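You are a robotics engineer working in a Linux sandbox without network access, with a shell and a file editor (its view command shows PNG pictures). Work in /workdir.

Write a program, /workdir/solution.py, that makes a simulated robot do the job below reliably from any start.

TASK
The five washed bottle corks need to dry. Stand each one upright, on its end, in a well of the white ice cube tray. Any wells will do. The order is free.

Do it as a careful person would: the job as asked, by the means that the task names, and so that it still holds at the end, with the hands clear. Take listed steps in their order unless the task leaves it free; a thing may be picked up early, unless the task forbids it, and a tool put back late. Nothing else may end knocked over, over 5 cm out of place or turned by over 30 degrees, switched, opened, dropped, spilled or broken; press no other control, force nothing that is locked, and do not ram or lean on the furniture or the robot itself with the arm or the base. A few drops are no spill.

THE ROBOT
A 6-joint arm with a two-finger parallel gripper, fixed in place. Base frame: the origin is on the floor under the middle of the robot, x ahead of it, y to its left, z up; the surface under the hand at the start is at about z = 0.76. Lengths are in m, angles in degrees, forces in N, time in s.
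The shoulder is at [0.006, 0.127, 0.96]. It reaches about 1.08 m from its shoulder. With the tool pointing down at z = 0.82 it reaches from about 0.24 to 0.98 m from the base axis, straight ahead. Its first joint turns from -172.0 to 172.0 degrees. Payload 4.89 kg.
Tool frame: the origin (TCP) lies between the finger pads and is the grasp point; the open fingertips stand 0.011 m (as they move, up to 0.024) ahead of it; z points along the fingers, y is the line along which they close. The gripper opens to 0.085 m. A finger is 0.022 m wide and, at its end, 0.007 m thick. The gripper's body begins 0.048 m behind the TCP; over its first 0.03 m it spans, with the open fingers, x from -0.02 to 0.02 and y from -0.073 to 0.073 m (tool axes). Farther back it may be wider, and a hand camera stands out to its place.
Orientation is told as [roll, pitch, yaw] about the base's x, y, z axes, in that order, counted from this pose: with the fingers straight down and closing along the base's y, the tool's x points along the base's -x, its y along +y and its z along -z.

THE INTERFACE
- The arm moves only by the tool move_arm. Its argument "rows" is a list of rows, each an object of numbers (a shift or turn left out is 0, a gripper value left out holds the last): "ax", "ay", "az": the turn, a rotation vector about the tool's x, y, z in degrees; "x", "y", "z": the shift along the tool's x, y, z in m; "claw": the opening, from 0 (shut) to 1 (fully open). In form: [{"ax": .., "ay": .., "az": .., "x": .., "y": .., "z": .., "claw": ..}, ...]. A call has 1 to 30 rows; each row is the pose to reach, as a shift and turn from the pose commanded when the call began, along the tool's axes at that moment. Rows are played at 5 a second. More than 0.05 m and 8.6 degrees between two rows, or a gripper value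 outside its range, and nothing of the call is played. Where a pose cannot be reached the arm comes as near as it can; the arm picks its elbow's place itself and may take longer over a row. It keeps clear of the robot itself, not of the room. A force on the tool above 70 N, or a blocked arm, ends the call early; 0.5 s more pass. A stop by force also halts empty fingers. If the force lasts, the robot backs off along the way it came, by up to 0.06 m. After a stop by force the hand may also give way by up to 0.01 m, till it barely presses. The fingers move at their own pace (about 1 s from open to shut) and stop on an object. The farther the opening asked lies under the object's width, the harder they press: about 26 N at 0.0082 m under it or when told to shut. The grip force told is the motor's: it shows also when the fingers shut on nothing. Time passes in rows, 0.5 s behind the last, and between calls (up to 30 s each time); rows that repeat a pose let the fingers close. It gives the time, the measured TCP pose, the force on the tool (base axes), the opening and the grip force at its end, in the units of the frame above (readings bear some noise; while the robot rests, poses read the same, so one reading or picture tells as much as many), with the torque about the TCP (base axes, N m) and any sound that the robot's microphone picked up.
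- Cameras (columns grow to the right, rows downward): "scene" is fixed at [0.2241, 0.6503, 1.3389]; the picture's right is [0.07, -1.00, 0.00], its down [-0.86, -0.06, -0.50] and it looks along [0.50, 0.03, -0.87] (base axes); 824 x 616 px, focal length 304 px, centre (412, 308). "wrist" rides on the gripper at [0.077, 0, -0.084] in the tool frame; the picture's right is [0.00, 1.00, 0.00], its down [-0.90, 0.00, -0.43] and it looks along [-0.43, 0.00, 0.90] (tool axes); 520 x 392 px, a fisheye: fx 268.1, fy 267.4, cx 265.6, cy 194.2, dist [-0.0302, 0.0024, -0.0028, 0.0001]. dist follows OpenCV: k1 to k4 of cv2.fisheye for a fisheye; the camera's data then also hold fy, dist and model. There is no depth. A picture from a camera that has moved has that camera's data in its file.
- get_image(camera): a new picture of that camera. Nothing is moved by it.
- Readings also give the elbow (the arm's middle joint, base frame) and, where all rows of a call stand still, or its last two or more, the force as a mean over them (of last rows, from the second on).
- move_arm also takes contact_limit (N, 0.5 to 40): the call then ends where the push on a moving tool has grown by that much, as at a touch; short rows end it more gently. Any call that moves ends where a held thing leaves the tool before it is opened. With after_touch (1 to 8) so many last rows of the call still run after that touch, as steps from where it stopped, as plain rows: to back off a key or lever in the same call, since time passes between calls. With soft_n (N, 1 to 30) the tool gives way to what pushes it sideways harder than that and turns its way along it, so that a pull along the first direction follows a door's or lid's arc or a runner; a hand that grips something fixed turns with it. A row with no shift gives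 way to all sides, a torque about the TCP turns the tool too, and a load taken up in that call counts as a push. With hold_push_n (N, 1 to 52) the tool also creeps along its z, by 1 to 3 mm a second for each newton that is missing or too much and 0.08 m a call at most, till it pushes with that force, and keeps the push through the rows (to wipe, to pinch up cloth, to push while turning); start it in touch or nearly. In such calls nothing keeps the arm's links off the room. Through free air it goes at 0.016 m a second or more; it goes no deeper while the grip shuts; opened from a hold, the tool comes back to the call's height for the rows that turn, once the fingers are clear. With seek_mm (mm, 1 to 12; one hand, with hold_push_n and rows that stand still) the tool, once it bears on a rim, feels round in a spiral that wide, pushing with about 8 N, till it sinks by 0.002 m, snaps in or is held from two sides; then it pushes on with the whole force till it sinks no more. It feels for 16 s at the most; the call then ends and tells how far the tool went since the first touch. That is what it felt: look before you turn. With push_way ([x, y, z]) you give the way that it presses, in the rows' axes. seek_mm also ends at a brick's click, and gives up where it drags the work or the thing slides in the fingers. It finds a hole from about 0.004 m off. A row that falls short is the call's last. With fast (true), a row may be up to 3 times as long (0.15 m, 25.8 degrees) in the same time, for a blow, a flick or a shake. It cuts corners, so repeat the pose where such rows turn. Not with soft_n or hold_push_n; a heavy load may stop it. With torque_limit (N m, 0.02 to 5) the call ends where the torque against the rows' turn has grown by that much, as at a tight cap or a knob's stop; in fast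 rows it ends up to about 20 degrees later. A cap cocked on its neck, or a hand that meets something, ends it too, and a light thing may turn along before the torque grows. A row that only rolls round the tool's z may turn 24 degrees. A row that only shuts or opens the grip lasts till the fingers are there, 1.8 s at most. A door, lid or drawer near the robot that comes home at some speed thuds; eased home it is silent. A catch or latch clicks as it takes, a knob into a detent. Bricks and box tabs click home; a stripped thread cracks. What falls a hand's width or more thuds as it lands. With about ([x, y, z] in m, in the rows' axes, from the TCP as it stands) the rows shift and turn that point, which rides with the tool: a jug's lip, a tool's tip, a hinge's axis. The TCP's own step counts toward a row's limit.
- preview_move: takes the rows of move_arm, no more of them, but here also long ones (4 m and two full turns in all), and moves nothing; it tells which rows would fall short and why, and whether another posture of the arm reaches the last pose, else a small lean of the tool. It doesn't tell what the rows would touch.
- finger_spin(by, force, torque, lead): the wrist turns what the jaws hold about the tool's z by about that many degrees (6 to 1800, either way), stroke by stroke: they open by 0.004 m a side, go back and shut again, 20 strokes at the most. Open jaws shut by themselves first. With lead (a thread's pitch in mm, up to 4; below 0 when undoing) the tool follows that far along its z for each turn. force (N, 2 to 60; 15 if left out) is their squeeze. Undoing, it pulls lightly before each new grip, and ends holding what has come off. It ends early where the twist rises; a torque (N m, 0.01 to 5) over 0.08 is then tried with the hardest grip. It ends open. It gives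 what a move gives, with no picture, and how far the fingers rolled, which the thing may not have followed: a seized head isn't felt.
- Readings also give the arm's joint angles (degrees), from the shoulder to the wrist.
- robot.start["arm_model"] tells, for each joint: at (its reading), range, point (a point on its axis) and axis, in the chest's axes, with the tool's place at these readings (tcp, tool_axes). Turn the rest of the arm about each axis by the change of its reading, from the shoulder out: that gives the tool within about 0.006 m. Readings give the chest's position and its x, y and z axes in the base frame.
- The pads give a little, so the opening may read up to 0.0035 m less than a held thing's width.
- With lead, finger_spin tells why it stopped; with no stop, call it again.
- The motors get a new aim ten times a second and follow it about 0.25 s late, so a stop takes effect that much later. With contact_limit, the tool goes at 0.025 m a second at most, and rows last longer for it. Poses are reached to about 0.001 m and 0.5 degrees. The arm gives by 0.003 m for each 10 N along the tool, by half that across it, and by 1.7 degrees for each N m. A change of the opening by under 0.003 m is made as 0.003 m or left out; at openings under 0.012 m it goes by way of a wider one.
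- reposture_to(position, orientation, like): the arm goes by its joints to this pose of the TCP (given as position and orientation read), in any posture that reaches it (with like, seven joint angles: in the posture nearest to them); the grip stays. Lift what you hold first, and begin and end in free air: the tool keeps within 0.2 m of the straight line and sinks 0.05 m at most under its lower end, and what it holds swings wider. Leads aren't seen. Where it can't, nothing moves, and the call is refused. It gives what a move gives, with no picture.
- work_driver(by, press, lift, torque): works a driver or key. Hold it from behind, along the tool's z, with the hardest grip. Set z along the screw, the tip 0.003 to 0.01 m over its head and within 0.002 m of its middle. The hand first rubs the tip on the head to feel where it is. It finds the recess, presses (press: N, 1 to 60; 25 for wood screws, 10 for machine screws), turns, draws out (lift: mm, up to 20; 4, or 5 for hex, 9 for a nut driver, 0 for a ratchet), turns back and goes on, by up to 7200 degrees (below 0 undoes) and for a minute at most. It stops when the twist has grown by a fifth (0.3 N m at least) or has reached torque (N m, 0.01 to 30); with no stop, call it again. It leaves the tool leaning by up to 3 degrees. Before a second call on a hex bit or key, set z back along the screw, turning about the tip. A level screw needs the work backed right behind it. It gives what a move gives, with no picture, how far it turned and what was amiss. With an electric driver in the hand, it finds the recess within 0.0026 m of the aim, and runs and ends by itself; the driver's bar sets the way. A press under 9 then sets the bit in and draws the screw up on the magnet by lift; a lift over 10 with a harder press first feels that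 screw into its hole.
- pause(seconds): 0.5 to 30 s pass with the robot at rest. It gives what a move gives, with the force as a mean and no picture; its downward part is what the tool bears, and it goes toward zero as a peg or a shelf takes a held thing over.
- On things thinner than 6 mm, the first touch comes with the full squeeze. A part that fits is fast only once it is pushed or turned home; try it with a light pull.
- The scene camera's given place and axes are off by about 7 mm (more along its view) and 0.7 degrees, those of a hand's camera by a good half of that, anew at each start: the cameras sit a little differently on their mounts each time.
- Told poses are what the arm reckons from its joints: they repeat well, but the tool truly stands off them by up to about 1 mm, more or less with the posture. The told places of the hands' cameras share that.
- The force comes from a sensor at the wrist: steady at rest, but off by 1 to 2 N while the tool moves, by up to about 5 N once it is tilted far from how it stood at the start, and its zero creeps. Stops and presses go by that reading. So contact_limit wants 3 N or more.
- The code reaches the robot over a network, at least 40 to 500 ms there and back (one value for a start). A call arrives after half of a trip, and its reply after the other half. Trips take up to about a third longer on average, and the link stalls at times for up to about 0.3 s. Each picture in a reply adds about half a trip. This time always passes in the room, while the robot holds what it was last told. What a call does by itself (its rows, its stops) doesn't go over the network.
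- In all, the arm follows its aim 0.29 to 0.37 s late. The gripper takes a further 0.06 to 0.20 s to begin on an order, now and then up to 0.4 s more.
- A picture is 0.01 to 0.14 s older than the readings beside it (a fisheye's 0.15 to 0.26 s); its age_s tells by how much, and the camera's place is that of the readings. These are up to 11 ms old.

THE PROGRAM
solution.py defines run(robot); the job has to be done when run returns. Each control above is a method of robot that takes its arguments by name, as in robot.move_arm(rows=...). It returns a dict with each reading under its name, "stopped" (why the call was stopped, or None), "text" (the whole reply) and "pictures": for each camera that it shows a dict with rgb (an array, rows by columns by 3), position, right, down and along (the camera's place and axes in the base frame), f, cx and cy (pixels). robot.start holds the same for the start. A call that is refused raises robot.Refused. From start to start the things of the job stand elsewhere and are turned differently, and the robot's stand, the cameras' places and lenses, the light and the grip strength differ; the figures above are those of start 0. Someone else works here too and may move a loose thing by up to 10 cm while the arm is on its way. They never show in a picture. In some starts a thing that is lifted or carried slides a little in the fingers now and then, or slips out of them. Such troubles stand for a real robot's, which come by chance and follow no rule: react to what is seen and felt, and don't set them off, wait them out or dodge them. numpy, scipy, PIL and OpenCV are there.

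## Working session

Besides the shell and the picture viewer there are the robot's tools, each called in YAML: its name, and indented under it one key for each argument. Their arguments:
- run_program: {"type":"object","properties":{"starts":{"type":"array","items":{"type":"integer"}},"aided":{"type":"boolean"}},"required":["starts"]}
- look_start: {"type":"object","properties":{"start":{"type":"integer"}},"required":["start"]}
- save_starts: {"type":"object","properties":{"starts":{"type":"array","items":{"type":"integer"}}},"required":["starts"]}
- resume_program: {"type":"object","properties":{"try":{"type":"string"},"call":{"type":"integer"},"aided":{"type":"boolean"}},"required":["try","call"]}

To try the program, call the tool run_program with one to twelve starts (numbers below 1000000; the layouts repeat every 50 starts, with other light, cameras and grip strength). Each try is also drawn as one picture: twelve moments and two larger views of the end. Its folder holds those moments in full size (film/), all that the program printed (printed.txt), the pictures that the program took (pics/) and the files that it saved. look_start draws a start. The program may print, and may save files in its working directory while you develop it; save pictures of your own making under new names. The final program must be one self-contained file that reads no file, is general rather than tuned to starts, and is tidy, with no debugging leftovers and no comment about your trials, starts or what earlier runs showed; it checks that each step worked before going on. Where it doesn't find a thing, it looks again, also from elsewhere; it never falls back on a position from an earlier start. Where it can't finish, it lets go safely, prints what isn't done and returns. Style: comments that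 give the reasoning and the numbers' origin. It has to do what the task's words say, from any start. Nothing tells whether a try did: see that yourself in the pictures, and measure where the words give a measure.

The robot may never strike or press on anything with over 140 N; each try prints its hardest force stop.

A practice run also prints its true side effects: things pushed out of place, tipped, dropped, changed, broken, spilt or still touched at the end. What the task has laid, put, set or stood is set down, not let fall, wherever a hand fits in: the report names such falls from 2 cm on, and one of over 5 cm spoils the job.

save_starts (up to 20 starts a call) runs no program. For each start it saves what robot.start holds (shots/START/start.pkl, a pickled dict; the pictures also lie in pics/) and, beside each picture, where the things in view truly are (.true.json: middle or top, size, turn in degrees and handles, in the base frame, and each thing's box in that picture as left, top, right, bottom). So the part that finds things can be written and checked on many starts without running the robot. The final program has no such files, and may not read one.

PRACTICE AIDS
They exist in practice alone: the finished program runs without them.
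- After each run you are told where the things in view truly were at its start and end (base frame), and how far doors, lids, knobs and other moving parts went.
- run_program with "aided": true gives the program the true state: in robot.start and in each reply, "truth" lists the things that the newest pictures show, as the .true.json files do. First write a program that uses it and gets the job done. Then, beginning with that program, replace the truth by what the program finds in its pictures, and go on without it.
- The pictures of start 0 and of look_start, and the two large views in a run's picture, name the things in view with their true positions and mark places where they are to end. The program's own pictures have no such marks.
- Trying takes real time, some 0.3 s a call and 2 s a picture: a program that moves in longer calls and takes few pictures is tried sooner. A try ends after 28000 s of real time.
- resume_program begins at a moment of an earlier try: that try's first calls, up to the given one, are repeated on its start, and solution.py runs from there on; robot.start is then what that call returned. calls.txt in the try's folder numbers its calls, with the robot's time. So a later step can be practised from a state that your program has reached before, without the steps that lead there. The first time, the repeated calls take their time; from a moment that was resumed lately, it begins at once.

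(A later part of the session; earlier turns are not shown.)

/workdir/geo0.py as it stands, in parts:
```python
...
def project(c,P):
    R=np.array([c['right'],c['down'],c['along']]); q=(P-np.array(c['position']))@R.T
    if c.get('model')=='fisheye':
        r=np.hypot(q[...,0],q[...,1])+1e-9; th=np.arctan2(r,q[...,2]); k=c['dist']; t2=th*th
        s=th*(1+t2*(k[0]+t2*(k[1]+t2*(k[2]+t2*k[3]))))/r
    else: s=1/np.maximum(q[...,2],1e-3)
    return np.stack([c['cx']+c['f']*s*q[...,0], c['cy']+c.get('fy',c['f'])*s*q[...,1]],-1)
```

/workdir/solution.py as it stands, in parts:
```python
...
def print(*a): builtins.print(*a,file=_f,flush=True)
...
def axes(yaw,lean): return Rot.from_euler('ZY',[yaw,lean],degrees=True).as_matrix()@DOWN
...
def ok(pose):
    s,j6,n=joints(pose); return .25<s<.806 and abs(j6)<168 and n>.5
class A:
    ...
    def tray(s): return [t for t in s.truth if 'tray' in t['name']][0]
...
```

run_program:
  starts: [2,6,8,9,10,11,12,13,14,15,16,17]
  aided: true

```text
start 2: the program ran to its end; ended at 181 s after 101 calls; force stops 0; side effects: none; picture: runs/006_start2/film.png
truly, at the start (base frame, m): cork middle [0.776, 0.65, 0.78], turned -12.0 degrees; ice cube tray middle [0.534, 0.506, 0.776], turned -109.0 degrees; cork middle [0.701, 0.594, 0.78], turned 91.0 degrees; cork middle [0.339, 0.495, 0.78], turned -53.0 degrees; cork middle [0.396, 0.418, 0.78], turned 81.0 degrees; cork middle [0.206, 0.687, 0.78], turned 158.0 degrees
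truly, at the end (base frame, m): cork middle [0.573, 0.566, 0.784], turned -91.0 degrees; ice cube tray middle [0.527, 0.509, 0.776], turned -112.0 degrees; cork middle [0.467, 0.42, 0.784], turned 26.0 degrees; cork middle [0.549, 0.501, 0.784], turned -130.0 degrees; cork middle [0.546, 0.615, 0.784], turned 4.0 degrees; cork middle [0.521, 0.435, 0.784], turned 48.0 degrees

start 6: the program ran to its end; ended at 195 s after 95 calls; force stops 0; side effects: none; picture: runs/006_start6/film.png
truly, at the start (base frame, m): cork middle [0.667, 0.521, 0.78], turned 108.0 degrees; ice cube tray middle [0.407, 0.602, 0.776], turned -176.0 degrees; cork middle [0.475, 0.385, 0.78], turned -89.0 degrees; cork middle [0.67, 0.39, 0.78], turned 34.0 degrees; cork middle [0.588, 0.518, 0.78], turned -16.0 degrees; cork middle [0.408, 0.486, 0.78], turned -58.0 degrees
truly, at the end (base frame, m): cork middle [0.479, 0.585, 0.784], turned 166.0 degrees; ice cube tray middle [0.407, 0.602, 0.776], turned -176.0 degrees; cork middle [0.409, 0.58, 0.784], turned -38.0 degrees; cork middle [0.338, 0.575, 0.784], turned 94.0 degrees; cork middle [0.3, 0.616, 0.784], turned 33.0 degrees; cork middle [0.511, 0.632, 0.784], turned -14.0 degrees; spoon middle [0.27, 0.86, 0.764], turned 0.0 degrees; round loaf middle [0.5, 0.85, 0.812], turned -90.0 degrees; breakfast bowl middle [0.27, 0.98, 0.792], turned 23.0 degrees

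start 8: the program ran to its end; ended at 216 s after 100 calls; force stops 0; side effects: none; picture: runs/006_start8/film.png
truly, at the start (base frame, m): cork middle [0.904, 0.452, 0.78], turned 63.0 degrees; ice cube tray middle [0.528, 0.548, 0.776], turned 9.0 degrees; cork middle [0.621, 0.284, 0.78], turned -65.0 degrees; cork middle [0.519, 0.313, 0.78], turned -167.0 degrees; cork middle [0.321, 0.548, 0.78], turned -15.0 degrees; cork middle [0.269, 0.588, 0.78], turned 82.0 degrees
truly, at the end (base frame, m): cork middle [0.593, 0.58, 0.784], turned 119.0 degrees; ice cube tray middle [0.528, 0.548, 0.776], turned 9.0 degrees; cork middle [0.455, 0.559, 0.784], turned -9.0 degrees; cork middle [0.428, 0.511, 0.784], turned -102.0 degrees; cork middle [0.635, 0.542, 0.784], turned 27.0 degrees; cork middle [0.524, 0.57, 0.784], turned 110.0 degrees; round loaf middle [0.55, 0.8, 0.812], turned -90.0 degrees; cider cup middle [0.823, 0.74, 0.789], turned -127.0 degrees; spoon middle [0.32, 0.81, 0.764], turned 0.0 degrees; jam jar middle [0.62, 0.99, 0.809], turned -24.0 degrees

start 9: the program ran to its end; ended at 164 s after 100 calls; force stops 0; side effects: none; picture: runs/006_start9/film.png
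truly, at the start (base frame, m): cork middle [0.638, 0.41, 0.78], turned 23.0 degrees; ice cube tray middle [0.728, 0.521, 0.776], turned 13.0 degrees; cork middle [0.647, 0.323, 0.78], turned -54.0 degrees; cork middle [0.464, 0.313, 0.78], turned 149.0 degrees; cork middle [0.456, 0.461, 0.78], turned 175.0 degrees; cork middle [0.316, 0.327, 0.78], turned 118.0 degrees
truly, at the end (base frame, m): cork middle [0.63, 0.476, 0.784], turned 91.0 degrees; ice cube tray middle [0.728, 0.521, 0.776], turned 13.0 degrees; cork middle [0.724, 0.542, 0.784], turned 21.0 degrees; cork middle [0.699, 0.491, 0.784], turned -148.0 degrees; cork middle [0.654, 0.527, 0.784], turned -130.0 degrees; cork middle [0.768, 0.506, 0.784], turned 169.0 degrees; cider cup middle [0.823, 0.74, 0.789], turned -127.0 degrees; round loaf middle [0.55, 0.8, 0.812], turned -90.0 degrees

start 10: the program ran to its end; ended at 241 s after 112 calls; force stops 0; side effects: none; picture: runs/006_start10/film.png
truly, at the start (base frame, m): cork middle [0.893, 0.288, 0.78], turned -31.0 degrees; ice cube tray middle [0.484, 0.597, 0.776], turned 8.0 degrees; cork middle [0.733, 0.34, 0.78], turned 118.0 degrees; cork middle [0.67, 0.588, 0.78], turned -136.0 degrees; cork middle [0.49, 0.469, 0.78], turned -137.0 degrees; cork middle [0.478, 0.261, 0.78], turned -90.0 degrees
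truly, at the end (base frame, m): cork middle [0.551, 0.629, 0.784], turned 21.0 degrees; ice cube tray middle [0.484, 0.597, 0.776], turned 8.0 degrees; cork middle [0.411, 0.61, 0.784], turned -154.0 degrees; cork middle [0.591, 0.589, 0.784], turned -83.0 degrees; cork middle [0.383, 0.56, 0.784], turned -86.0 degrees; cork middle [0.481, 0.619, 0.784], turned -15.0 degrees; round loaf middle [0.55, 0.8, 0.812], turned -90.0 degrees; spoon middle [0.32, 0.81, 0.764], turned 0.0 degrees; cider cup middle [0.823, 0.741, 0.789], turned -127.0 degrees; jam jar middle [0.62, 0.99, 0.809], turned -24.0 degrees; breakfast bowl middle [0.32, 0.93, 0.792], turned 23.0 degrees

start 11: the program ran to its end; ended at 197 s after 96 calls; force stops 0; side effects: none; picture: runs/006_start11/film.png
truly, at the start (base frame, m): cork middle [0.713, 0.625, 0.78], turned 170.0 degrees; ice cube tray middle [0.309, 0.652, 0.776], turned 1.0 degrees; cork middle [0.604, 0.508, 0.78], turned -14.0 degrees; cork middle [0.562, 0.686, 0.78], turned -76.0 degrees; cork middle [0.672, 0.402, 0.78], turned -7.0 degrees; cork middle [0.192, 0.484, 0.78], turned -112.0 degrees
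truly, at the end (base frame, m): cork middle [0.239, 0.673, 0.784], turned -159.0 degrees; ice cube tray middle [0.309, 0.652, 0.776], turned 1.0 degrees; cork middle [0.31, 0.674, 0.784], turned 34.0 degrees; cork middle [0.415, 0.631, 0.784], turned -39.0 degrees; cork middle [0.379, 0.676, 0.784], turned 52.0 degrees; cork middle [0.205, 0.628, 0.784], turned -96.0 degrees; round loaf middle [0.5, 0.85, 0.812], turned -90.0 degrees; spoon middle [0.27, 0.86, 0.764], turned 0.0 degrees; breakfast bowl middle [0.27, 0.98, 0.792], turned 23.0 degrees; jam jar middle [0.57, 1.04, 0.809], turned -24.0 degrees; cider cup middle [0.773, 0.79, 0.789], turned -127.0 degrees

start 12: the program ran to its end; ended at 170 s after 95 calls; force stops 0; side effects: none; picture: runs/006_start12/film.png
truly, at the start (base frame, m): cork middle [0.596, 0.503, 0.78], turned -142.0 degrees; ice cube tray middle [0.365, 0.634, 0.776], turned 165.0 degrees; cork middle [0.746, 0.471, 0.78], turned -119.0 degrees; cork middle [0.658, 0.457, 0.78], turned 57.0 degrees; cork middle [0.56, 0.459, 0.78], turned -4.0 degrees; cork middle [0.354, 0.355, 0.78], turned 179.0 degrees
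truly, at the end (base frame, m): cork middle [0.268, 0.682, 0.784], turned -109.0 degrees; ice cube tray middle [0.365, 0.634, 0.776], turned 165.0 degrees; cork middle [0.291, 0.63, 0.784], turned -76.0 degrees; cork middle [0.426, 0.595, 0.784], turned 95.0 degrees; cork middle [0.473, 0.629, 0.784], turned 29.0 degrees; cork middle [0.359, 0.614, 0.784], turned -156.0 degrees; spoon middle [0.27, 0.86, 0.764], turned 0.0 degrees; round loaf middle [0.5, 0.85, 0.812], turned -90.0 degrees; breakfast bowl middle [0.27, 0.98, 0.792], turned 23.0 degrees

start 13: the program ran to its end; ended at 196 s after 100 calls; force stops 0; side effects: none; picture: runs/006_start13/film.png
truly, at the start (base frame, m): cork middle [0.694, 0.328, 0.78], turned -177.0 degrees; ice cube tray middle [0.555, 0.445, 0.776], turned 67.0 degrees; cork middle [0.843, 0.542, 0.78], turned 118.0 degrees; cork middle [0.729, 0.576, 0.78], turned -28.0 degrees; cork middle [0.427, 0.506, 0.78], turned -179.0 degrees; cork middle [0.416, 0.688, 0.78], turned 105.0 degrees
truly, at the end (base frame, m): cork middle [0.617, 0.534, 0.784], turned 133.0 degrees; ice cube tray middle [0.555, 0.445, 0.776], turned 67.0 degrees; cork middle [0.561, 0.519, 0.784], turned 46.0 degrees; cork middle [0.535, 0.454, 0.784], turned -92.0 degrees; cork middle [0.535, 0.339, 0.784], turned 104.0 degrees; cork middle [0.507, 0.39, 0.784], turned 22.0 degrees; round loaf middle [0.55, 0.85, 0.812], turned -90.0 degrees; cider cup middle [0.823, 0.79, 0.789], turned -127.0 degrees; spoon middle [0.32, 0.86, 0.764], turned 0.0 degrees

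start 14: the program ran to its end; ended at 181 s after 96 calls; force stops 0; side effects: none; picture: runs/006_start14/film.png
truly, at the start (base frame, m): cork middle [0.947, 0.477, 0.78], turned -114.0 degrees; ice cube tray middle [0.417, 0.618, 0.776], turned -178.0 degrees; cork middle [0.738, 0.577, 0.78], turned -149.0 degrees; cork middle [0.789, 0.278, 0.78], turned 78.0 degrees; cork middle [0.453, 0.45, 0.78], turned -49.0 degrees; cork middle [0.443, 0.345, 0.78], turned 19.0 degrees
truly, at the end (base frame, m): cork middle [0.347, 0.593, 0.784], turned -65.0 degrees; ice cube tray middle [0.417, 0.618, 0.776], turned -178.0 degrees; cork middle [0.418, 0.596, 0.784], turned -97.0 degrees; cork middle [0.488, 0.599, 0.784], turned 150.0 degrees; cork middle [0.521, 0.645, 0.784], turned -6.0 degrees; cork middle [0.311, 0.636, 0.784], turned 69.0 degrees; spoon middle [0.32, 0.81, 0.764], turned 0.0 degrees; round loaf middle [0.55, 0.8, 0.812], turned -90.0 degrees; breakfast bowl middle [0.32, 0.93, 0.792], turned 23.0 degrees

start 15: the program ran to its end; ended at 204 s after 100 calls; force stops 0; side effects: none; picture: runs/006_start15/film.png
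truly, at the start (base frame, m): cork middle [0.876, 0.351, 0.78], turned 158.0 degrees; ice cube tray middle [0.661, 0.553, 0.776], turned 172.0 degrees; cork middle [0.522, 0.441, 0.78], turned 9.0 degrees; cork middle [0.662, 0.344, 0.78], turned -78.0 degrees; cork middle [0.382, 0.587, 0.78], turned 118.0 degrees; cork middle [0.374, 0.537, 0.78], turned 104.0 degrees
truly, at the end (base frame, m): cork middle [0.698, 0.571, 0.784], turned -142.0 degrees; ice cube tray middle [0.661, 0.553, 0.776], turned 172.0 degrees; cork middle [0.56, 0.59, 0.784], turned 47.0 degrees; cork middle [0.658, 0.531, 0.784], turned -21.0 degrees; cork middle [0.727, 0.522, 0.784], turned 140.0 degrees; cork middle [0.588, 0.54, 0.784], turned 125.0 degrees; cider cup middle [0.773, 0.74, 0.789], turned -127.0 degrees; round loaf middle [0.5, 0.8, 0.812], turned -90.0 degrees; jam jar middle [0.57, 0.99, 0.809], turned -24.0 degrees

start 16: the program ran to its end; ended at 197 s after 112 calls; force stops 0; side effects: none; picture: runs/006_start16/film.png
truly, at the start (base frame, m): cork middle [0.832, 0.639, 0.78], turned -73.0 degrees; ice cube tray middle [0.626, 0.572, 0.776], turned -168.0 degrees; cork middle [0.797, 0.343, 0.78], turned -103.0 degrees; cork middle [0.306, 0.474, 0.78], turned -180.0 degrees; cork middle [0.265, 0.59, 0.78], turned 10.0 degrees; cork middle [0.164, 0.652, 0.78], turned -36.0 degrees
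truly, at the end (base frame, m): cork middle [0.725, 0.615, 0.784], turned -26.0 degrees; ice cube tray middle [0.626, 0.572, 0.776], turned -168.0 degrees; cork middle [0.519, 0.572, 0.784], turned -41.0 degrees; cork middle [0.632, 0.55, 0.784], turned -140.0 degrees; cork middle [0.7, 0.564, 0.784], turned 32.0 degrees; cork middle [0.562, 0.535, 0.784], turned -13.0 degrees; cider cup middle [0.723, 0.791, 0.789], turned -127.0 degrees; round loaf middle [0.45, 0.85, 0.812], turned -90.0 degrees

start 17: the program crashed; ended at 159 s after 93 calls; force stops 0; side effects: cork is still touched; picture: runs/006_start17/film.png
truly, at the start (base frame, m): cork middle [0.713, -0.559, 0.78], turned 29.0 degrees; ice cube tray middle [0.905, -0.26, 0.776], turned -130.0 degrees; cork middle [0.706, -0.313, 0.78], turned -47.0 degrees; cork middle [0.551, -0.254, 0.78], turned 128.0 degrees; cork middle [0.696, -0.115, 0.78], turned 49.0 degrees; cork middle [0.786, -0.086, 0.78], turned -177.0 degrees
truly, at the end (base frame, m): cork middle [0.714, -0.559, 0.85], turned 30.0 degrees; ice cube tray middle [0.905, -0.26, 0.776], turned -130.0 degrees; cork middle [0.91, -0.219, 0.784], turned -45.0 degrees; cork middle [0.865, -0.273, 0.784], turned 98.0 degrees; cork middle [0.877, -0.328, 0.784], turned 20.0 degrees; cork middle [0.82, -0.326, 0.784], turned 133.0 degrees; cider cup middle [0.861, -0.611, 0.789], turned 98.0 degrees; round loaf middle [1.096, -0.46, 0.812], turned 135.0 degrees; spoon middle [1.011, -0.841, 0.764], turned -134.0 degrees
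Traceback (most recent call last):
  File "solution.py", line 61, in run
    try: job(a)
         ~~~^^^
  File "solution.py", line 107, in job
    _,i,yw=min(opts,key=lambda o:(o[1],o[0]))
           ~~~^^^^^^^^^^^^^^^^^^^^^^^^^^^^^^^
ValueError: min() iterable argument is empty
```

```bash
cd /workdir; grep -H -E "MOVED|left the tool|short" runs/006_*/trace.txt | grep -v ":stopped" | sed 's/runs.006_//; s/.trace.txt//; s/err.*j6//' | cut -c1-220; echo; for f in runs/006_*/trace.txt; do echo -n "$f: "; grep "in hand" $f | tr -d '[]' | awk '{ if ($5>37.5 || $5<32 || $6>3) printf "(%s %s %s t%s) ", $3,$4,$5,$6 }'; echo; done; grep -A1 -h AFTERLOST runs/006_*/trace.txt | grep ^corks | cut -c1-200
```

```text
start10:t 158.2 want [0.733  0.34   0.8842] 26.8 0  -10.3 -10.2 F [-0.8, 0.2, -0.3] w 0.0 15.1 stopped in row 6: the held thing left the tool; the commanded pose is now the measured one 
start10:MOVED [0.893 0.288] [0.971 0.305]
start13:MOVED [0.416 0.688] [0.466 0.676]
start15:MOVED [0.662 0.344] [0.737 0.371]
start16:MOVED [0.265 0.59 ] [0.241 0.636]
start16:t 143.0 want [0.241  0.636  0.8842] 74.1 0  -11.9 -11.7 F [-0.5, -0.1, -0.9] w 0.0 26.8 stopped in row 5: the held thing left the tool; the commanded pose is now the measured one 
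start17:MOVED [ 0.706 -0.313] [ 0.665 -0.364]
start2:MOVED [0.396 0.418] [0.449 0.488]
start2:TRAYMOVED [0.54719726 0.61282328] [0.54576987 0.61498619]
start8:MOVED [0.321 0.548] [0.289 0.51 ]
start9:MOVED [0.464 0.313] [0.544 0.274]

runs/006_start10/trace.txt: (-1.2 -0.4 99.1 t0) 
runs/006_start11/trace.txt: 
runs/006_start12/trace.txt: 
runs/006_start13/trace.txt: 
runs/006_start14/trace.txt: 
runs/006_start15/trace.txt: 
runs/006_start16/trace.txt: (1.3 -0.8 97.5 t0) 
runs/006_start17/trace.txt: 
runs/006_start2/trace.txt: 
runs/006_start6/trace.txt: (0.3 0. 40.9 t0) (0.3 0.1 40.3 t0) (0.2 0.1 40.1 t0) 
runs/006_start8/trace.txt: 
runs/006_start9/trace.txt: 
corks [([0.893, 0.288, 0.78], 0), ([0.734, 0.34, 0.78], 0), ([0.591, 0.589, 0.784], 0), ([0.383, 0.559, 0.784], 0), ([0.481, 0.619, 0.784], 0)] tray [0.484, 0.597, 0.776] 8.0
corks [([0.725, 0.615, 0.784], 0), ([0.519, 0.572, 0.784], 0), ([0.632, 0.55, 0.784], 0), ([0.241, 0.634, 0.78], 0), ([0.164, 0.652, 0.78], 0)] tray [0.626, 0.572, 0.776] -168.0
```

```bash
cd /workdir; cat > data.py <<'EOF'
import pickle, glob, re, json, numpy as np
def logs(pats=('runs/005_*','runs/006_*')):
    out={}
    for p in pats:
        for d in sorted(glob.glob(p)):
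            try: out[int(re.search(r'start(\d+)',d).group(1))]=pickle.load(open(d+'/log.pkl','rb'))
            except FileNotFoundError: pass
    return dict(sorted(out.items()))
def shot(s):
    d=pickle.load(open(f'shots/{s}/start.pkl','rb'))
    return d, json.load(open(f'shots/{s}/pics/000_scene.true.json'))['things']
EOF
python3 -c "
import numpy as np, cv2
from data import *; from geo0 import *
rows=[]
for s,L in logs().items():
    t=[]
    def crop(c,k,h):
        uv=project(c,np.array(k)); return cv2.resize(cv2.getRectSubPix(np.ascontiguousarray(c['rgb'][...,::-1]),(h,h),tuple(map(float,uv))),(90,90),interpolation=cv2.INTER_CUBIC),uv
    for tag,c,T,r in L:
        if tag=='survey':
            for k in T:
                if k['name']=='cork':
                    im,uv=crop(c,k['centre'],45)
                    if 60<uv[0]<460 and 20<uv[1]<225 and len(t)<7: t.append(im)
    while len(t)<7: t.append(np.zeros((90,90,3),np.uint8))
    for want,n in(('look',12),('held',14),('over',16),('placed',18)):
      for tag,c,T,r in L[::-1]:
        if tag==want and len(t)<n:
            k=min((k['centre'] for k in T if k['name']=='cork'),key=lambda k:np.linalg.norm(np.array(k)-r['position']))
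            t.append(crop(c,k,90)[0])
    rows.append(np.hstack(t))
cv2.imwrite('my/a.png',np.vstack(rows))
"
```

```text
(no output)
```

View /workdir/my/a.png

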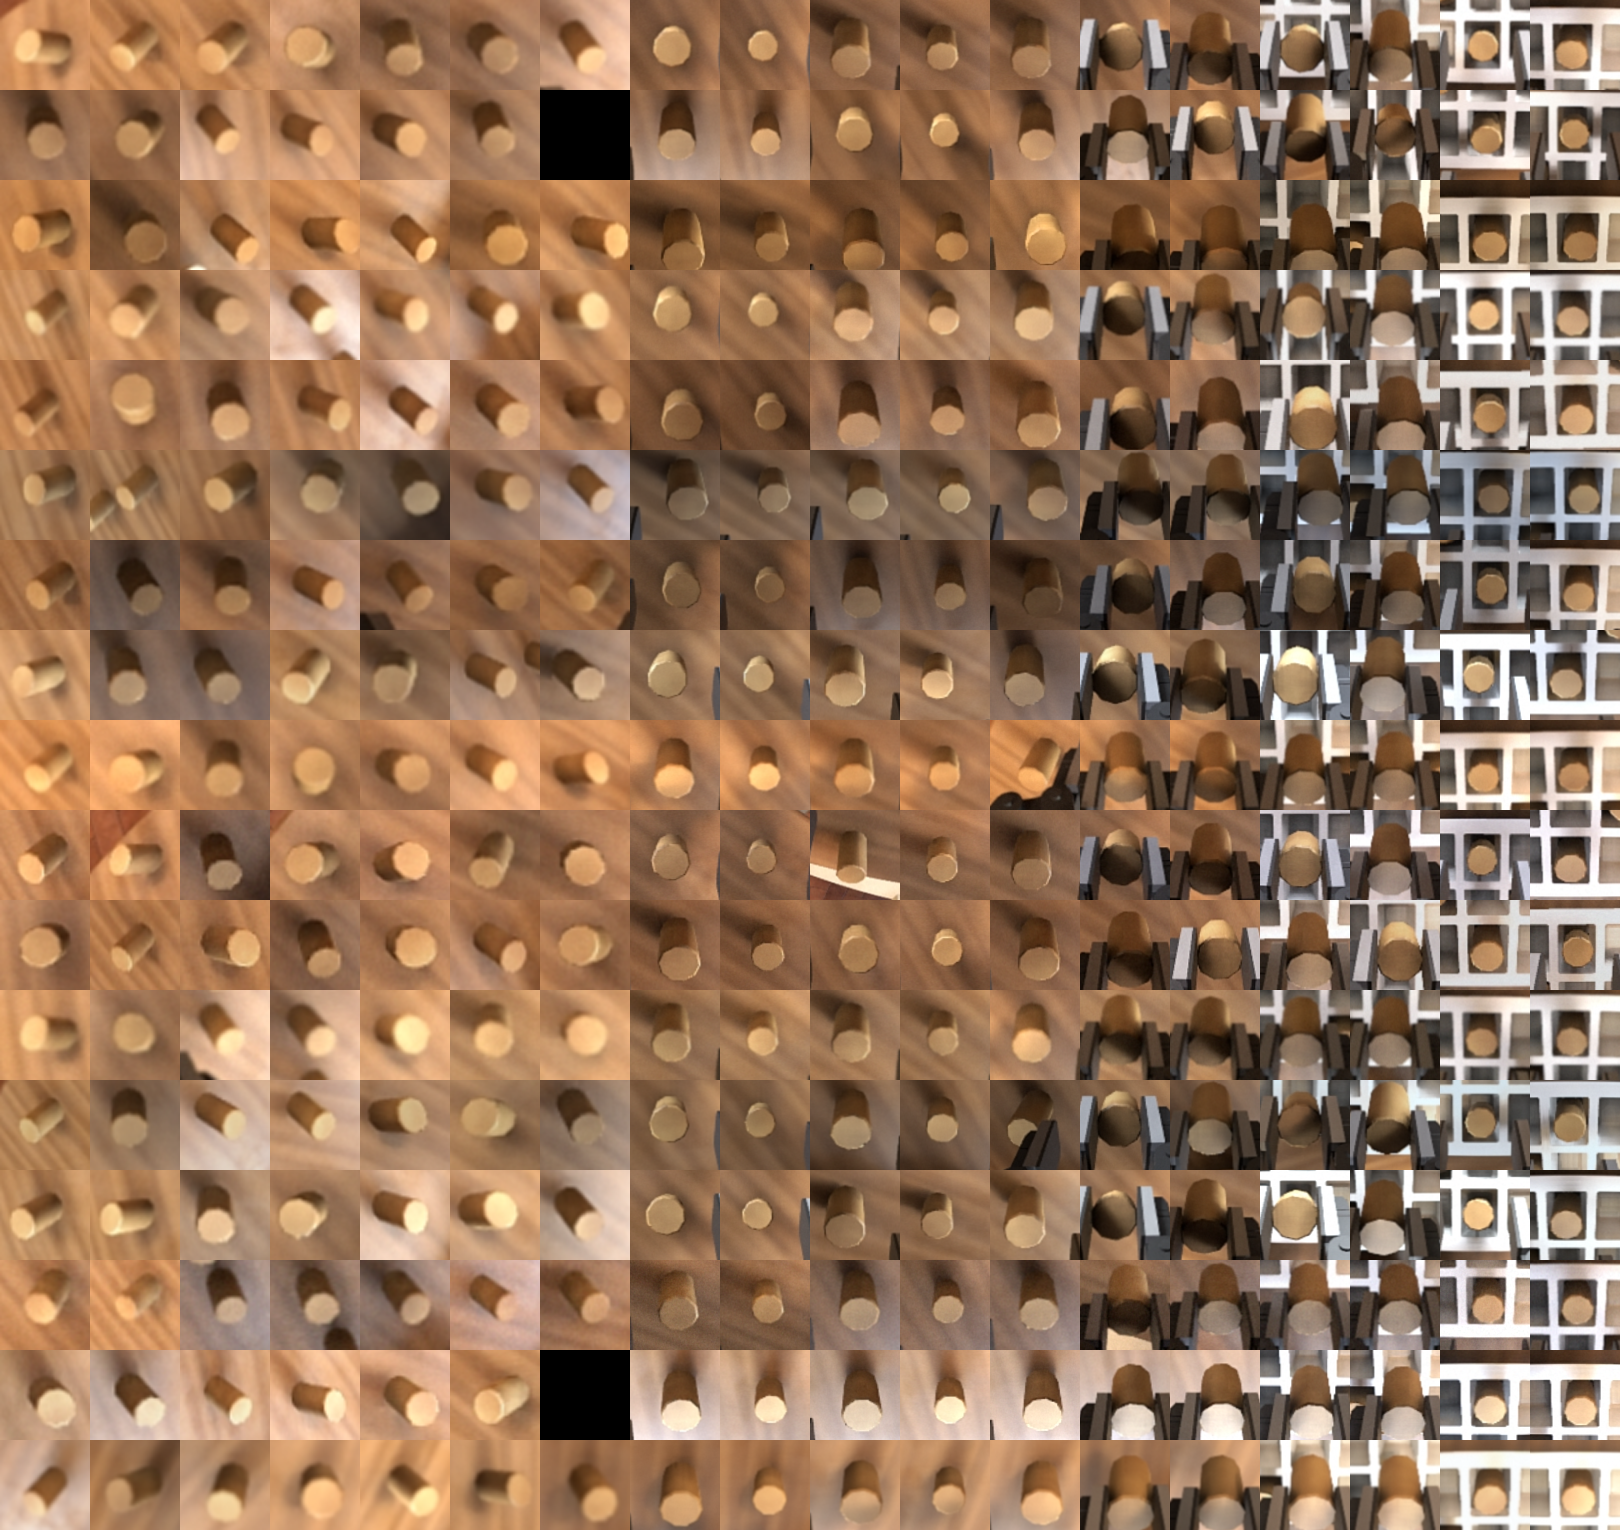

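```bash
cd /workdir; cat > vis.py <<'EOF'
import cv2, numpy as np
from scipy.optimize import least_squares
from scipy.spatial.transform import Rotation
TABLE=0.76; CORK_R=0.0111; CORK_H=0.040; UP=np.array([0,0,1.])
RIM=TABLE+.032
PAR=dict(eps=.02,chroma=2.,sig=.8,csig=1.2)
def unit(v): return v/(np.linalg.norm(v,axis=-1,keepdims=True)+1e-12)
def sample(image, px):
    flat=px.reshape(-1,2).astype(np.float32); n=len(flat)
    flat=np.pad(flat,((0,-n%1024),(0,0))).reshape(-1,1024,2)
    out=cv2.remap(image,flat,None,cv2.INTER_LINEAR)
    return out.reshape((-1,)+image.shape[2:])[:n].reshape(px.shape[:-1]+image.shape[2:])
class View:
    def __init__(self,picture,mount=np.zeros(6)):
        self.picture=picture; self.fisheye=picture.get('model')=='fisheye'
        self.focal=np.array([picture['f'],picture.get('fy',picture['f'])]); self.centre=np.array([picture['cx'],picture['cy']])
        self.remount(mount)
        log=np.log(picture['rgb'].astype(np.float32)+10); r,g,b=np.moveaxis(log,2,0)
        self.log=log
        light=cv2.GaussianBlur((r+g+b)/3,(0,0),PAR['sig'])
        tint=cv2.GaussianBlur(np.dstack([r-g,g-b])*PAR['chroma'],(0,0),PAR['csig'])
        ch=np.dstack([light,tint]); gy,gx=np.gradient(ch,axis=(0,1))
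        self.grad=np.dstack([gx[...,0],gy[...,0]])
        self.tensor=np.dstack([(gx*gx).sum(2),(gx*gy).sum(2),(gy*gy).sum(2)])
        xx,xy,yy=np.moveaxis(self.tensor,2,0)
        self.edges=np.dstack([xx-yy,2*xy])/(xx+yy+PAR['eps']**2)[...,None]
    def remount(self,mount):
        told=np.array([self.picture[k] for k in('right','down','along')])
        self.origin=np.array(self.picture['position'])+mount[:3]@told
        self.axes=Rotation.from_rotvec(mount[3:]).as_matrix()@told
    def project(self,points):
        q=(points-self.origin)@self.axes.T
        if self.fisheye:
            r=np.hypot(q[...,0],q[...,1])+1e-9; a=np.arctan2(r,q[...,2]); k=self.picture['dist']; s=np.minimum(a*a,2)
            scale=a*(1+s*(k[0]+s*(k[1]+s*(k[2]+s*k[3]))))/r
        else: scale=1/np.maximum(q[...,2],1e-3)
        return self.centre+self.focal*q[...,:2]*scale[...,None]
    def on_plane(self,px,z):
        q=(px-self.centre)/self.focal
        if self.fisheye:
            r=np.linalg.norm(q,axis=-1,keepdims=True)+1e-9; a=r; k=self.picture['dist']
            for _ in range(4): s=a*a; a=r/(1+s*(k[0]+s*(k[1]+s*(k[2]+s*k[3]))))
            ray=np.concatenate([q/r*np.sin(a),np.cos(a)],-1)@self.axes
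        else: ray=np.concatenate([q,np.ones_like(q[...,:1])],-1)@self.axes
        return self.origin+ray*(z-self.origin[2])/np.minimum(ray[...,2:],-1e-3)
    def trace(self,points,tangents):
        px=self.project(points); t=unit(self.project(points+1e-3*tangents)-px)
        return px,np.stack([-t[...,1],t[...,0]],-1)
    def support(self,points,tangents):
        px,n=self.trace(points,tangents); e=sample(self.edges,px)
        return e[...,0]*(n[...,0]**2-n[...,1]**2)+e[...,1]*2*n[...,0]*n[...,1]
def cork_outline(eye,middle,axis=UP):
    sight=eye-middle
    axis=axis*np.where((sight*axis).sum(-1,keepdims=True)<0,-1,1)
    side=unit(np.cross(axis,sight)); front=np.cross(side,axis)
    a=np.r_[np.linspace(0,2*np.pi,16,endpoint=False),np.linspace(-1.1,1.1,6),np.repeat([-np.pi/2,np.pi/2],4)]
    h=np.r_[np.full(16,.5),np.full(6,-.5),np.tile([-.35,-.12,.12,.35],2)]*CORK_H
    ring=np.r_[np.ones(22),np.zeros(8)]
    F=np.stack([front,side,axis],-2)
    pts=np.c_[CORK_R*np.cos(a),CORK_R*np.sin(a),h]; tan=np.c_[-np.sin(a)*ring,np.cos(a)*ring,1-ring]
    return middle[...,None,:]+pts@F, tan@F
def cork_score(view,middle,axis=UP):
    s=view.support(*cork_outline(view.origin,middle,axis))
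    return s
EOF
cat > t1.py <<'EOF'
import sys,time
from vis import *; from data import *
import vis
from scipy.ndimage import maximum_filter
def dense(v,z=TABLE+.02,step=2):
    h,w=v.log.shape[:2]
    px=np.stack(np.meshgrid(np.arange(0,w,step),np.arange(0,h,step)),-1).astype(float)
    P=v.on_plane(px,z); ok=(np.hypot(P[...,0]-.06,P[...,1])<1.15)&(np.hypot(P[...,0]-.06,P[...,1])>.22)
    if v.fisheye: ok&=np.linalg.norm(P-v.origin,axis=-1)<.65
    S=np.zeros(ok.shape); S[ok]=cork_score(v,P[ok]).mean(-1)
    pk=(S==maximum_filter(S,7))&(S>.2)
    out=[]
    for p in P[pk]:
        d=np.linalg.norm(p-v.origin)/v.focal[0]*.5
        G=p+d*np.stack(np.meshgrid(np.arange(-3,4),np.arange(-3,4),[0]),-1).reshape(-1,3)
        s=cork_score(v,G); i=s.mean(-1).argmax(); out.append((G[i],s[i]))
    return out
if __name__=='__main__':
    pos=[];neg=[];miss=0;t0=time.time();n=0
    for s,L in logs().items():
        for i,(tag,c,T,r) in enumerate(L):
            if tag!='survey' or i not in (1,3): continue
            v=View(c); D=dense(v); n+=1
            K=[np.array(k['centre']) for k in T if k['name']=='cork']
            for p,sc in D:
                d=min(np.linalg.norm(p-k) for k in K)
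                if d>.035: neg.append((sc.mean(),s,i,p.round(3),v.project(p).round()))
            for k in K:
                uv=v.project(k)
                if 60<uv[0]<460 and 25<uv[1]<215:
                    pos.append((max([sc.mean() for p,sc in D if np.linalg.norm(p-k)<.02]+[0]),s,i,uv.round()))
    print((time.time()-t0)/n,len(pos))
    pos.sort(key=lambda x:x[0]); neg.sort(key=lambda x:-x[0])
    print(np.percentile([p[0] for p in pos],[0,5,25,50,90]).round(2))
    for p in pos[:5]: print(p)
    for p in neg[:10]: print(p)
EOF
python3 t1.py
```

```text
0.33637318891637463 60
[0.67 0.7  0.75 0.79 0.86]
(np.float64(0.6702692497859247), 14, 3, array([162., 121.]))
(np.float64(0.6821433438838377), 12, 3, array([267., 167.]))
(np.float64(0.6844782097442358), 8, 1, array([240., 144.]))
(np.float64(0.6958259531478809), 2, 1, array([448., 124.]))
(np.float64(0.6963370803450625), 7, 3, array([349., 128.]))
(np.float64(0.6172952525320697), 2, 1, array([0.523, 0.562, 0.78 ]), array([393., 244.]))
(np.float64(0.6047571200575708), 4, 3, array([0.99 , 0.465, 0.78 ]), array([139., 273.]))
(np.float64(0.6015407565894165), 12, 3, array([1.015, 0.4  , 0.78 ]), array([141., 272.]))
(np.float64(0.5901903209163263), 8, 3, array([0.711, 0.208, 0.78 ]), array([247.,  41.]))
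(np.float64(0.585789550346303), 2, 1, array([0.534, 0.59 , 0.78 ]), array([398., 255.]))
(np.float64(0.581015818366993), 5, 3, array([0.935, 0.335, 0.78 ]), array([143., 226.]))
(np.float64(0.5758163315148689), 10, 3, array([1.101, 0.232, 0.78 ]), array([137., 283.]))
(np.float64(0.5711665023435838), 12, 1, array([0.426, 0.592, 0.78 ]), array([317., 241.]))
(np.float64(0.5641612676254583), 1, 3, array([1.045, 0.411, 0.78 ]), array([135., 284.]))
(np.float64(0.5636313484872325), 4, 1, array([0.351, 0.637, 0.78 ]), array([341., 240.]))
```

```bash
cd /workdir; cat >> vis.py <<'EOF'

DIM=np.array([.0351,.0223,.01425,.019,.135,.0525])
def rectangle(cx,cy,hx,hy,nx,ny,inward):
    """Points, tangents with the bright side to the left."""
    pts=[];tan=[]
    for s in(-1,1):
        for t in np.linspace(-1,1,2*nx+1)[1::2]*(hx-.003): pts.append((cx+t,cy+s*hy)); tan.append((s*inward,0))
        for t in np.linspace(-1,1,2*ny+1)[1::2]*(hy-.003): pts.append((cx+s*hx,cy+t)); tan.append((0,-s*inward))
    return np.c_[pts,tan]
def tray_shape(D=DIM):
    return np.vstack([rectangle(i*D[0],j*D[1],D[2],D[3],3,4,1) for i in range(-3,4) for j in(-1,1)]+[rectangle(0,0,D[4]-.0,D[5],18,5,-1)*[1,1,1,1]])
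SHAPE=tray_shape()
def tray_outline(tray,shape=None):
    shape=SHAPE if shape is None else shape
    c,s=np.cos(tray[2]),np.sin(tray[2]); M=np.array([[c,s,0],[-s,c,0]])
    return np.array([tray[0],tray[1],RIM])+shape[:,:2]@M, shape[:,2:]@M
def tray_search(view,centre,half,cell=.003,count=3):
    g=np.arange(-half-.15,half+.15,cell); X,Y=np.meshgrid(centre[0]+g,centre[1]+g)
    px=view.project(np.dstack([X,Y,np.full_like(X,RIM)]))
    top=cv2.GaussianBlur(sample(view.log[...,2].copy(),px),(0,0),.8)
    gy,gx=np.gradient(top); n=np.sqrt(gx*gx+gy*gy+.03**2); F=np.dstack([gx/n,gy/n])
    k=int(.15/cell); best=np.full(np.array(X.shape)-2*k,-1.); ang=np.zeros_like(best)
    for a in np.radians(np.arange(0,180,3)):
        p,t=tray_outline((0,0,a)); T=np.zeros((2*k+1,2*k+1,2),np.float32); ij=np.rint(p[:,:2]/cell).astype(int)+k
        np.add.at(T,(ij[:,1],ij[:,0]),np.c_[-t[:,1],t[:,0]]/len(p))
        s=cv2.matchTemplate(F,T,cv2.TM_CCORR); ang[s>best]=a; best=np.maximum(best,s)
    out=[]
    X,Y=X[k:-k,k:-k],Y[k:-k,k:-k]
    for _ in range(count):
        i=np.unravel_index(best.argmax(),best.shape); out.append((best[i],np.array([X[i],Y[i],ang[i]])))
        best[np.hypot(X-X[i],Y-Y[i])<.15]=-1
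    return out
def rim_edges(view,tray,reach,shape=None):
    p,t=tray_outline(tray,shape); px,n=view.trace(p,t); n=-n
    off=np.arange(-reach,reach+.01,.25)
    g=(sample(view.grad,px[:,None]+off[:,None]*n[:,None])*n[:,None]).sum(-1)
    i=g.argmax(1); peak=g.max(1)
    w=np.clip(g-.6*peak[:,None],0,None)*(abs(off-off[i][:,None])<2); d=(w*off).sum(1)/(w.sum(1)+1e-9)
    good=(peak>.015)&(i>0)&(i<len(off)-1)
    return np.flatnonzero(good),(px+d[:,None]*n)[good],n[good]
EOF
cat > t2.py <<'EOF'
import time
from vis import *; from data import *
def err(x,T):
    t=[k for k in T if 'tray' in k['name']][0]
    return np.linalg.norm(x[:2]-t['centre'][:2]), (np.degrees(x[2])-t['yaw']+90)%180-90
t0=time.time()
for s in range(40):
    d,T=shot(s); o=[]
    for cam in('scene','wrist'):
        R=tray_search(View(d['pictures'][cam]),(.3,0),.8,cell=.004,count=2)
        o.append(' '.join('%.2f(%3.0f)'%(sc,min(999,err(x,T)[0]*1e3)) for sc,x in R))
    print(s,' | '.join(o),end='\n' if s%2 else '      ')
print((time.time()-t0)/80)
EOF
python3 t2.py
```

```text
0 0.92(  4) 0.40(456) | 0.41( 55) 0.26(395)      1 0.90( 10) 0.40(458) | 0.97(  4) 0.34(178)
2 0.90( 14) 0.38(327) | 0.70( 12) 0.33(187)      3 0.89( 18) 0.35(392) | 0.43( 26) 0.31(505)
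4 0.92( 13) 0.34(555) | 0.47( 11) 0.28(167)      5 0.71( 32) 0.31(769) | 0.79( 14) 0.33(167)
6 0.91(  9) 0.38(393) | 0.23(377) 0.20(597)      7 0.69( 36) 0.34(425) | 0.91(  4) 0.30(177)
8 0.94(  3) 0.36(403) | 0.89(  6) 0.29(277)      9 0.60( 15) 0.32(759) | 0.25(160) 0.24(315)
10 0.89(  4) 0.38(363) | 0.28(383) 0.28(378)      11 0.63( 26) 0.37(537) | 0.47(  8) 0.35(263)
12 0.82(  4) 0.36(424) | 0.84(  5) 0.29(174)      13 0.81(  9) 0.34(284) | 0.78(  9) 0.34(257)
14 0.86( 12) 0.38(479) | 0.82(  5) 0.34(328)      15 0.77( 16) 0.35(201) | 0.41( 55) 0.28(186)
16 0.76( 27) 0.27(999) | 0.27(304) 0.24(323)      17 0.80(  2) 0.40(317) | 0.45( 18) 0.30(382)
18 0.81( 22) 0.32(482) | 0.75(  4) 0.32(176)      19 0.51( 69) 0.30(451) | 0.81(  7) 0.33(341)
20 0.78(  6) 0.38(231) | 0.67(  4) 0.30(176)      21 0.88(  9) 0.38(338) | 0.37(  7) 0.32(175)
22 0.80(  1) 0.39(302) | 0.56(  3) 0.38(277)      23 0.82(  3) 0.36(226) | 0.86(  6) 0.31(181)
24 0.74( 23) 0.29(923) | 0.84(  5) 0.35(224)      25 0.45( 19) 0.32(761) | 0.62(  8) 0.32(258)
26 0.84( 11) 0.36(186) | 0.26(439) 0.25(436)      27 0.83(  6) 0.41(370) | 0.30(380) 0.27(435)
28 0.57( 41) 0.29(693) | 0.83(  9) 0.30(177)      29 0.92(  9) 0.36(311) | 0.29(211) 0.25( 67)
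30 0.82( 20) 0.36(188) | 0.59(  0) 0.33(246)      31 0.85( 24) 0.36(212) | 0.71(  7) 0.27(181)
32 0.82( 15) 0.38(188) | 0.25(470) 0.25(565)      33 0.90(  7) 0.38(449) | 0.31(582) 0.23(496)
34 0.77( 14) 0.36(301) | 0.64(  3) 0.31(169)      35 0.81( 23) 0.33(506) | 0.84(  3) 0.32(246)
36 0.79(  1) 0.37(390) | 0.81(  9) 0.30(412)      37 0.96(  7) 0.38(387) | 0.79(  2) 0.33(415)
38 0.83(  6) 0.38(291) | 0.28(291) 0.27(253)      39 0.80(  6) 0.38(232) | 0.32(263) 0.24(410)
1.2791828155517577
```

```bash
cd /workdir; cat > t3.py <<'EOF'
import time,pickle
from vis import *; from data import *
import vis
PRIOR=np.array([.005,.005,.008,.01,.01,.01])
def solve(views,obs,tray,mount,D=None):
    def res(x):
        sh=tray_shape(x[9:]) if D is not None else None
        p,_=tray_outline(x[:3],sh); out=[x[3:9]/PRIOR]
        for v,(i,px,n) in zip(views,obs):
            v.remount(x[3:9]); out.append(((v.project(p[i])-px)*n).sum(1))
        return np.concatenate(out)
    x0=np.r_[tray,mount] if D is None else np.r_[tray,mount,D]
    r=least_squares(res,x0,loss='soft_l1',f_scale=.5,x_scale=.001); res(r.x)
    return r.x,r.fun[6:]
def lock(v,guess):
    sc,tray=tray_search(v,guess,.06,cell=.002,count=1)[0]
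    tray[2]=guess[2]+(tray[2]-guess[2]+np.pi/2)%np.pi-np.pi/2
    x=np.r_[tray,np.zeros(6)]
    for reach in(5,3,2):
        o=rim_edges(v,x[:3],reach); x,f=solve([v],[o],x[:3],x[3:])
    return sc,o,x,f
if __name__=='__main__':
  M={}
  for s,L in logs().items():
    t=[k for k in L[5][2] if 'tray' in k['name']][0]; true=np.r_[t['centre'][:2],np.radians(t['yaw'])]
    V=[View(c) for tag,c,T,r in L if tag=='calib']; O=[];info=[]
    for v in V:
        sc,o,x,f=lock(v,true); O.append(o); info.append('%.2f/%d/%.2f'%(sc,len(f),np.median(abs(f))))
    x,f=solve(V,O,true,np.zeros(6),DIM); M[s]=x
    print(s,' '.join(info),'tray',((x[:3]-true)*[1e3,1e3,57.3]).round(1),'m',(x[3:6]*1e3).round(1),np.degrees(x[6:9]).round(1),'D',(x[9:]*1e3).round(2),'%.2f'%np.median(abs(f)))
  print(np.median([x[9:] for x in M.values()],0))
EOF
python3 t3.py
```

```text
1 0.97/230/0.44 0.73/166/0.37 0.84/200/0.32 0.73/168/0.22 tray [ 0.7 -0.3 -0.3] m [ 1.6  0.3 -1. ] [-0.1  0.   0.1] D [ 35.02  22.16  13.86  18.54 134.71  52.66] 0.20
2 0.57/189/0.48 0.35/162/0.32 0.39/154/0.38 0.40/162/0.38 tray [11.3 33.9 -0.1] m [ -0.2   0.8 -16.7] [0.9 0.1 0.4] D [ 35.92  22.89  14.13  19.14 216.05  54.7 ] 0.33
3 0.76/242/0.20 0.61/117/0.43 0.65/216/0.16 0.64/138/0.24 tray [ 1.3  0.  -0.6] m [-5.5 -6.6  7.3] [-0.1 -0.1 -0. ] D [ 35.33  22.33  14.23  18.83 135.6   52.93] 0.15
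4 0.94/238/0.56 0.76/190/0.33 0.79/194/0.40 0.70/180/0.37 tray [0.4 0.3 0.4] m [ 1.2  3.4 -0.2] [ 0.2 -0.   0. ] D [ 34.61  21.89  13.67  18.19 133.21  52.02] 0.21
5 0.77/240/0.35 0.54/107/0.38 0.67/131/0.48 0.53/189/0.23 tray [ 1.3 -0.7 -0.5] m [-4.  -3.4  5. ] [ 0.1 -0.4 -0.2] D [ 36.08  22.81  14.43  19.09 138.59  54.23] 0.16
6 0.96/241/0.23 0.78/200/0.19 0.92/223/0.20 0.83/207/0.21 tray [-0.1  0.3 -0.7] m [-6.1  2.9  1.1] [ 0.6 -0.1 -0.1] D [ 35.06  22.15  14.1   18.64 134.49  52.53] 0.13
7 0.98/241/0.22 0.74/198/0.20 0.92/231/0.22 0.83/210/0.23 tray [ 0.7  0.7 -0.6] m [-3.8 -0.1 -3.7] [ 0.   0.1 -0.1] D [ 35.33  22.3   14.18  18.78 135.58  52.93] 0.16
8 0.98/222/0.26 0.71/184/0.21 0.92/224/0.27 0.87/196/0.25 tray [ 1.   0.  -0.3] m [ 4.1  2.5 -0.1] [-0.3 -0.2 -0.2] D [ 35.4   22.38  14.22  18.8  135.79  53.01] 0.20
9 0.87/218/0.49 0.60/176/0.41 0.81/229/0.43 0.72/197/0.33 tray [0.3 0.1 0.7] m [ 0.3 -0.2 -3.6] [-0.1 -0.   0.1] D [ 34.7   21.99  13.72  18.28 133.53  52.25] 0.19
10 0.97/239/0.21 0.70/186/0.17 0.87/226/0.20 0.77/202/0.18 tray [0.7 0.1 0.4] m [ 1.7 -0.3 -2.7] [-0.4 -0.1  0.2] D [ 35.08  22.15  14.14  18.67 134.57  52.47] 0.15
11 0.94/239/0.21 0.82/188/0.14 0.86/214/0.15 0.74/193/0.19 tray [ 0.3 -0.2  0.4] m [-2.8 -0.4  5.5] [-0.2 -0.2 -0.1] D [ 34.91  22.07  14.12  18.66 133.93  52.12] 0.15
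12 0.92/239/0.56 0.64/196/0.32 0.72/220/0.44 0.71/190/0.33 tray [ 1.4  0.5 -0.5] m [ 2.4  2.  -6.2] [ 0.5  0.4 -0. ] D [ 35.21  22.24  13.94  18.5  135.43  52.99] 0.18
13 0.87/220/0.29 0.65/182/0.22 0.81/208/0.27 0.73/196/0.25 tray [-0.3  0.  -0.2] m [ 2.6  4.8 -0.5] [ 0.1 -0.2 -0.1] D [ 35.09  22.2   13.99  18.69 134.72  52.49] 0.13
14 0.97/232/0.37 0.75/170/0.33 0.87/209/0.34 0.70/175/0.27 tray [ 0.6  0.  -0.2] m [4.8 0.9 2.5] [ 0.  -0.2 -0.2] D [ 35.03  22.16  13.94  18.52 134.57  52.56] 0.16
15 0.88/237/0.28 0.55/178/0.28 0.81/220/0.28 0.74/187/0.23 tray [ 0.3 -0.5 -0.3] m [-2.5  2.7 -4.3] [ 0.5 -0.  -0.1] D [ 35.36  22.29  14.11  18.66 135.76  53.02] 0.16
16 0.94/215/0.42 0.73/181/0.23 0.84/211/0.39 0.83/193/0.22 tray [-0.6  0.7 -0.2] m [-3.2 -1.4 -1.6] [-0.2  0.  -0.1] D [ 35.11  22.21  13.97  18.55 134.78  52.61] 0.16
17 0.90/232/0.42 0.86/227/0.49 0.71/176/0.29 0.70/166/0.53 tray [0.3 0.3 0.1] m [-2.3 -2.2  3.7] [-0.2  0.1  0. ] D [ 35.32  22.34  13.94  18.62 135.81  53.06] 0.19
[0.03510822 0.02221086 0.01410378 0.01865663 0.13478218 0.05265978]
```

```bash
cd /workdir; cat > t4.py <<'EOF'
from vis import *; from data import *
from t1 import dense
import pickle
def tints(v,p,axis=UP):
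    a=np.linspace(0,6.28,8,endpoint=False); top=p+.02*axis+.006*np.c_[np.cos(a),np.sin(a),0*a]
    c=np.median(sample(v.log,v.project(top)),0)
    a=np.linspace(0,6.28,24,endpoint=False); ring=p+.035*np.c_[np.cos(a),np.sin(a),0*a]
    g=np.median(sample(v.log,v.project(ring)),0)
    f=lambda c:np.array([c[0]-c[1],c[1]-c[2],c.mean()])
    return np.r_[f(c),f(c)-f(g)]
pos=[];neg=[]
for s,L in logs().items():
    for i,(tag,c,T,r) in enumerate(L):
        if tag not in('survey','look','calib') or (tag=='look' and i%3): continue
        v=View(c); K=[np.array(k['centre']) for k in T if k['name']=='cork']
        t=[k for k in T if 'tray' in k['name']][0]; y=np.radians(t['yaw'])
        for p,sc in dense(v):
            q=v.on_plane(v.project(p),RIM)[:2]-t['centre'][:2]; q=abs(np.array([[np.cos(y),np.sin(y)],[-np.sin(y),np.cos(y)]])@q)
            if q[0]<.135 and q[1]<.0525: continue
            d=min(np.linalg.norm(p-k) for k in K)
            row=np.r_[sc.mean(),tints(v,p),s,i,v.project(p),np.linalg.norm(p-v.origin)]
            if d<.02 and sc.mean()>.55: pos.append(row)
            elif d>.04 and sc.mean()>.4: neg.append(row)
pos=np.array(pos);neg=np.array(neg); pickle.dump((pos,neg),open('my/pn.pkl','wb'))
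np.set_printoptions(suppress=True,linewidth=150,precision=2)
print(len(pos),len(neg)); print(np.percentile(pos[:,:7],[0,1,10,50,90,99,100],axis=0))
ok=(neg[:,1]>.05)&(neg[:,1]<.65)&(neg[:,2]>.12)
n=neg[ok]; print(n[np.argsort(-n[:,0])][:14])
EOF
python3 t4.py
python3 - <<'EOF'
import sys; sys.path.insert(0,'/workdir')
import os; os.chdir('/workdir')
from vis import *; from data import *
# top corner of a far chair's back, seen by two scene cameras whose stands share the same table offset
def ray(s,px):
    v=View(shot(s)[0]['pictures']['scene']); return v.origin,unit(np.r_[(np.array(px)-v.centre)/v.focal,1]@v.axes)
for a,b in [((0,(424,38)),(7,(497,222)))]:
    (o1,d1),(o2,d2)=ray(*a),ray(*b); o2=o2+[-.05,.05,0]
    t=np.linalg.lstsq(np.c_[d1,-d2],o2-o1,rcond=None)[0]; print(o1+t[0]*d1,o2+t[1]*d2)
EOF
```

```text
514 1540
[[ 0.55  0.01  0.12  3.9  -0.32 -0.11 -0.95]
 [ 0.57  0.05  0.14  4.66 -0.22 -0.08 -0.02]
 [ 0.62  0.14  0.24  4.94 -0.14 -0.04  0.14]
 [ 0.75  0.23  0.35  5.18 -0.07  0.02  0.27]
 [ 0.84  0.3   0.43  5.37 -0.02  0.09  0.38]
 [ 0.88  0.33  0.52  5.48  0.04  0.14  0.57]
 [ 0.91  0.47  0.59  5.52  0.18  0.37  0.69]]
[[  0.67   0.3    0.45   5.09  -0.08  -0.02   0.33   3.    15.    38.34 327.95   0.5 ]
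 [  0.65   0.59   0.52   4.64   0.49   0.18   0.24   2.     8.   353.67 310.32   0.34]
 [  0.64   0.58   0.41   4.6    0.44   0.47   0.1   10.     6.   468.85 301.65   0.44]
 [  0.61   0.39   0.25   4.86   0.03  -0.05  -0.22   1.     2.   281.56  45.77   0.31]
 [  0.59   0.28   0.38   4.68   0.08   0.13  -0.19  17.     0.   131.9  264.83   0.47]
 [  0.59   0.24   0.16   5.11  -0.04  -0.07   0.16   8.     3.   247.33  41.4    0.31]
 [  0.58   0.41   0.35   4.88   0.12   0.02   0.12  16.     0.   214.29 354.54   0.63]
 [  0.58   0.56   0.39   4.52  -0.06  -0.12  -0.06  11.     5.   423.59  36.07   0.29]
 [  0.58   0.65   0.47   4.23   0.2    0.11  -0.29   5.     3.   142.69 225.55   0.4 ]
 [  0.58   0.16   0.22   4.45   0.02   0.05  -0.76  15.    27.    16.58 326.3    0.61]
 [  0.57   0.38   0.27   4.85  -0.02  -0.07   0.11   4.     0.   250.39  63.77   0.31]
 [  0.57   0.33   0.23   5.1   -0.07  -0.06   0.14   1.     2.   239.38  73.12   0.31]
 [  0.57   0.16   0.2    4.13   0.17  -0.    -0.17   5.     7.   331.45 378.72   0.48]
 [  0.57   0.45   0.22   4.38   0.25  -0.02  -0.48  13.     2.   305.15 332.84   0.55]]
[1.43067381 0.69419513 0.93975273] [1.4377565  0.69356666 0.96109376]
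```

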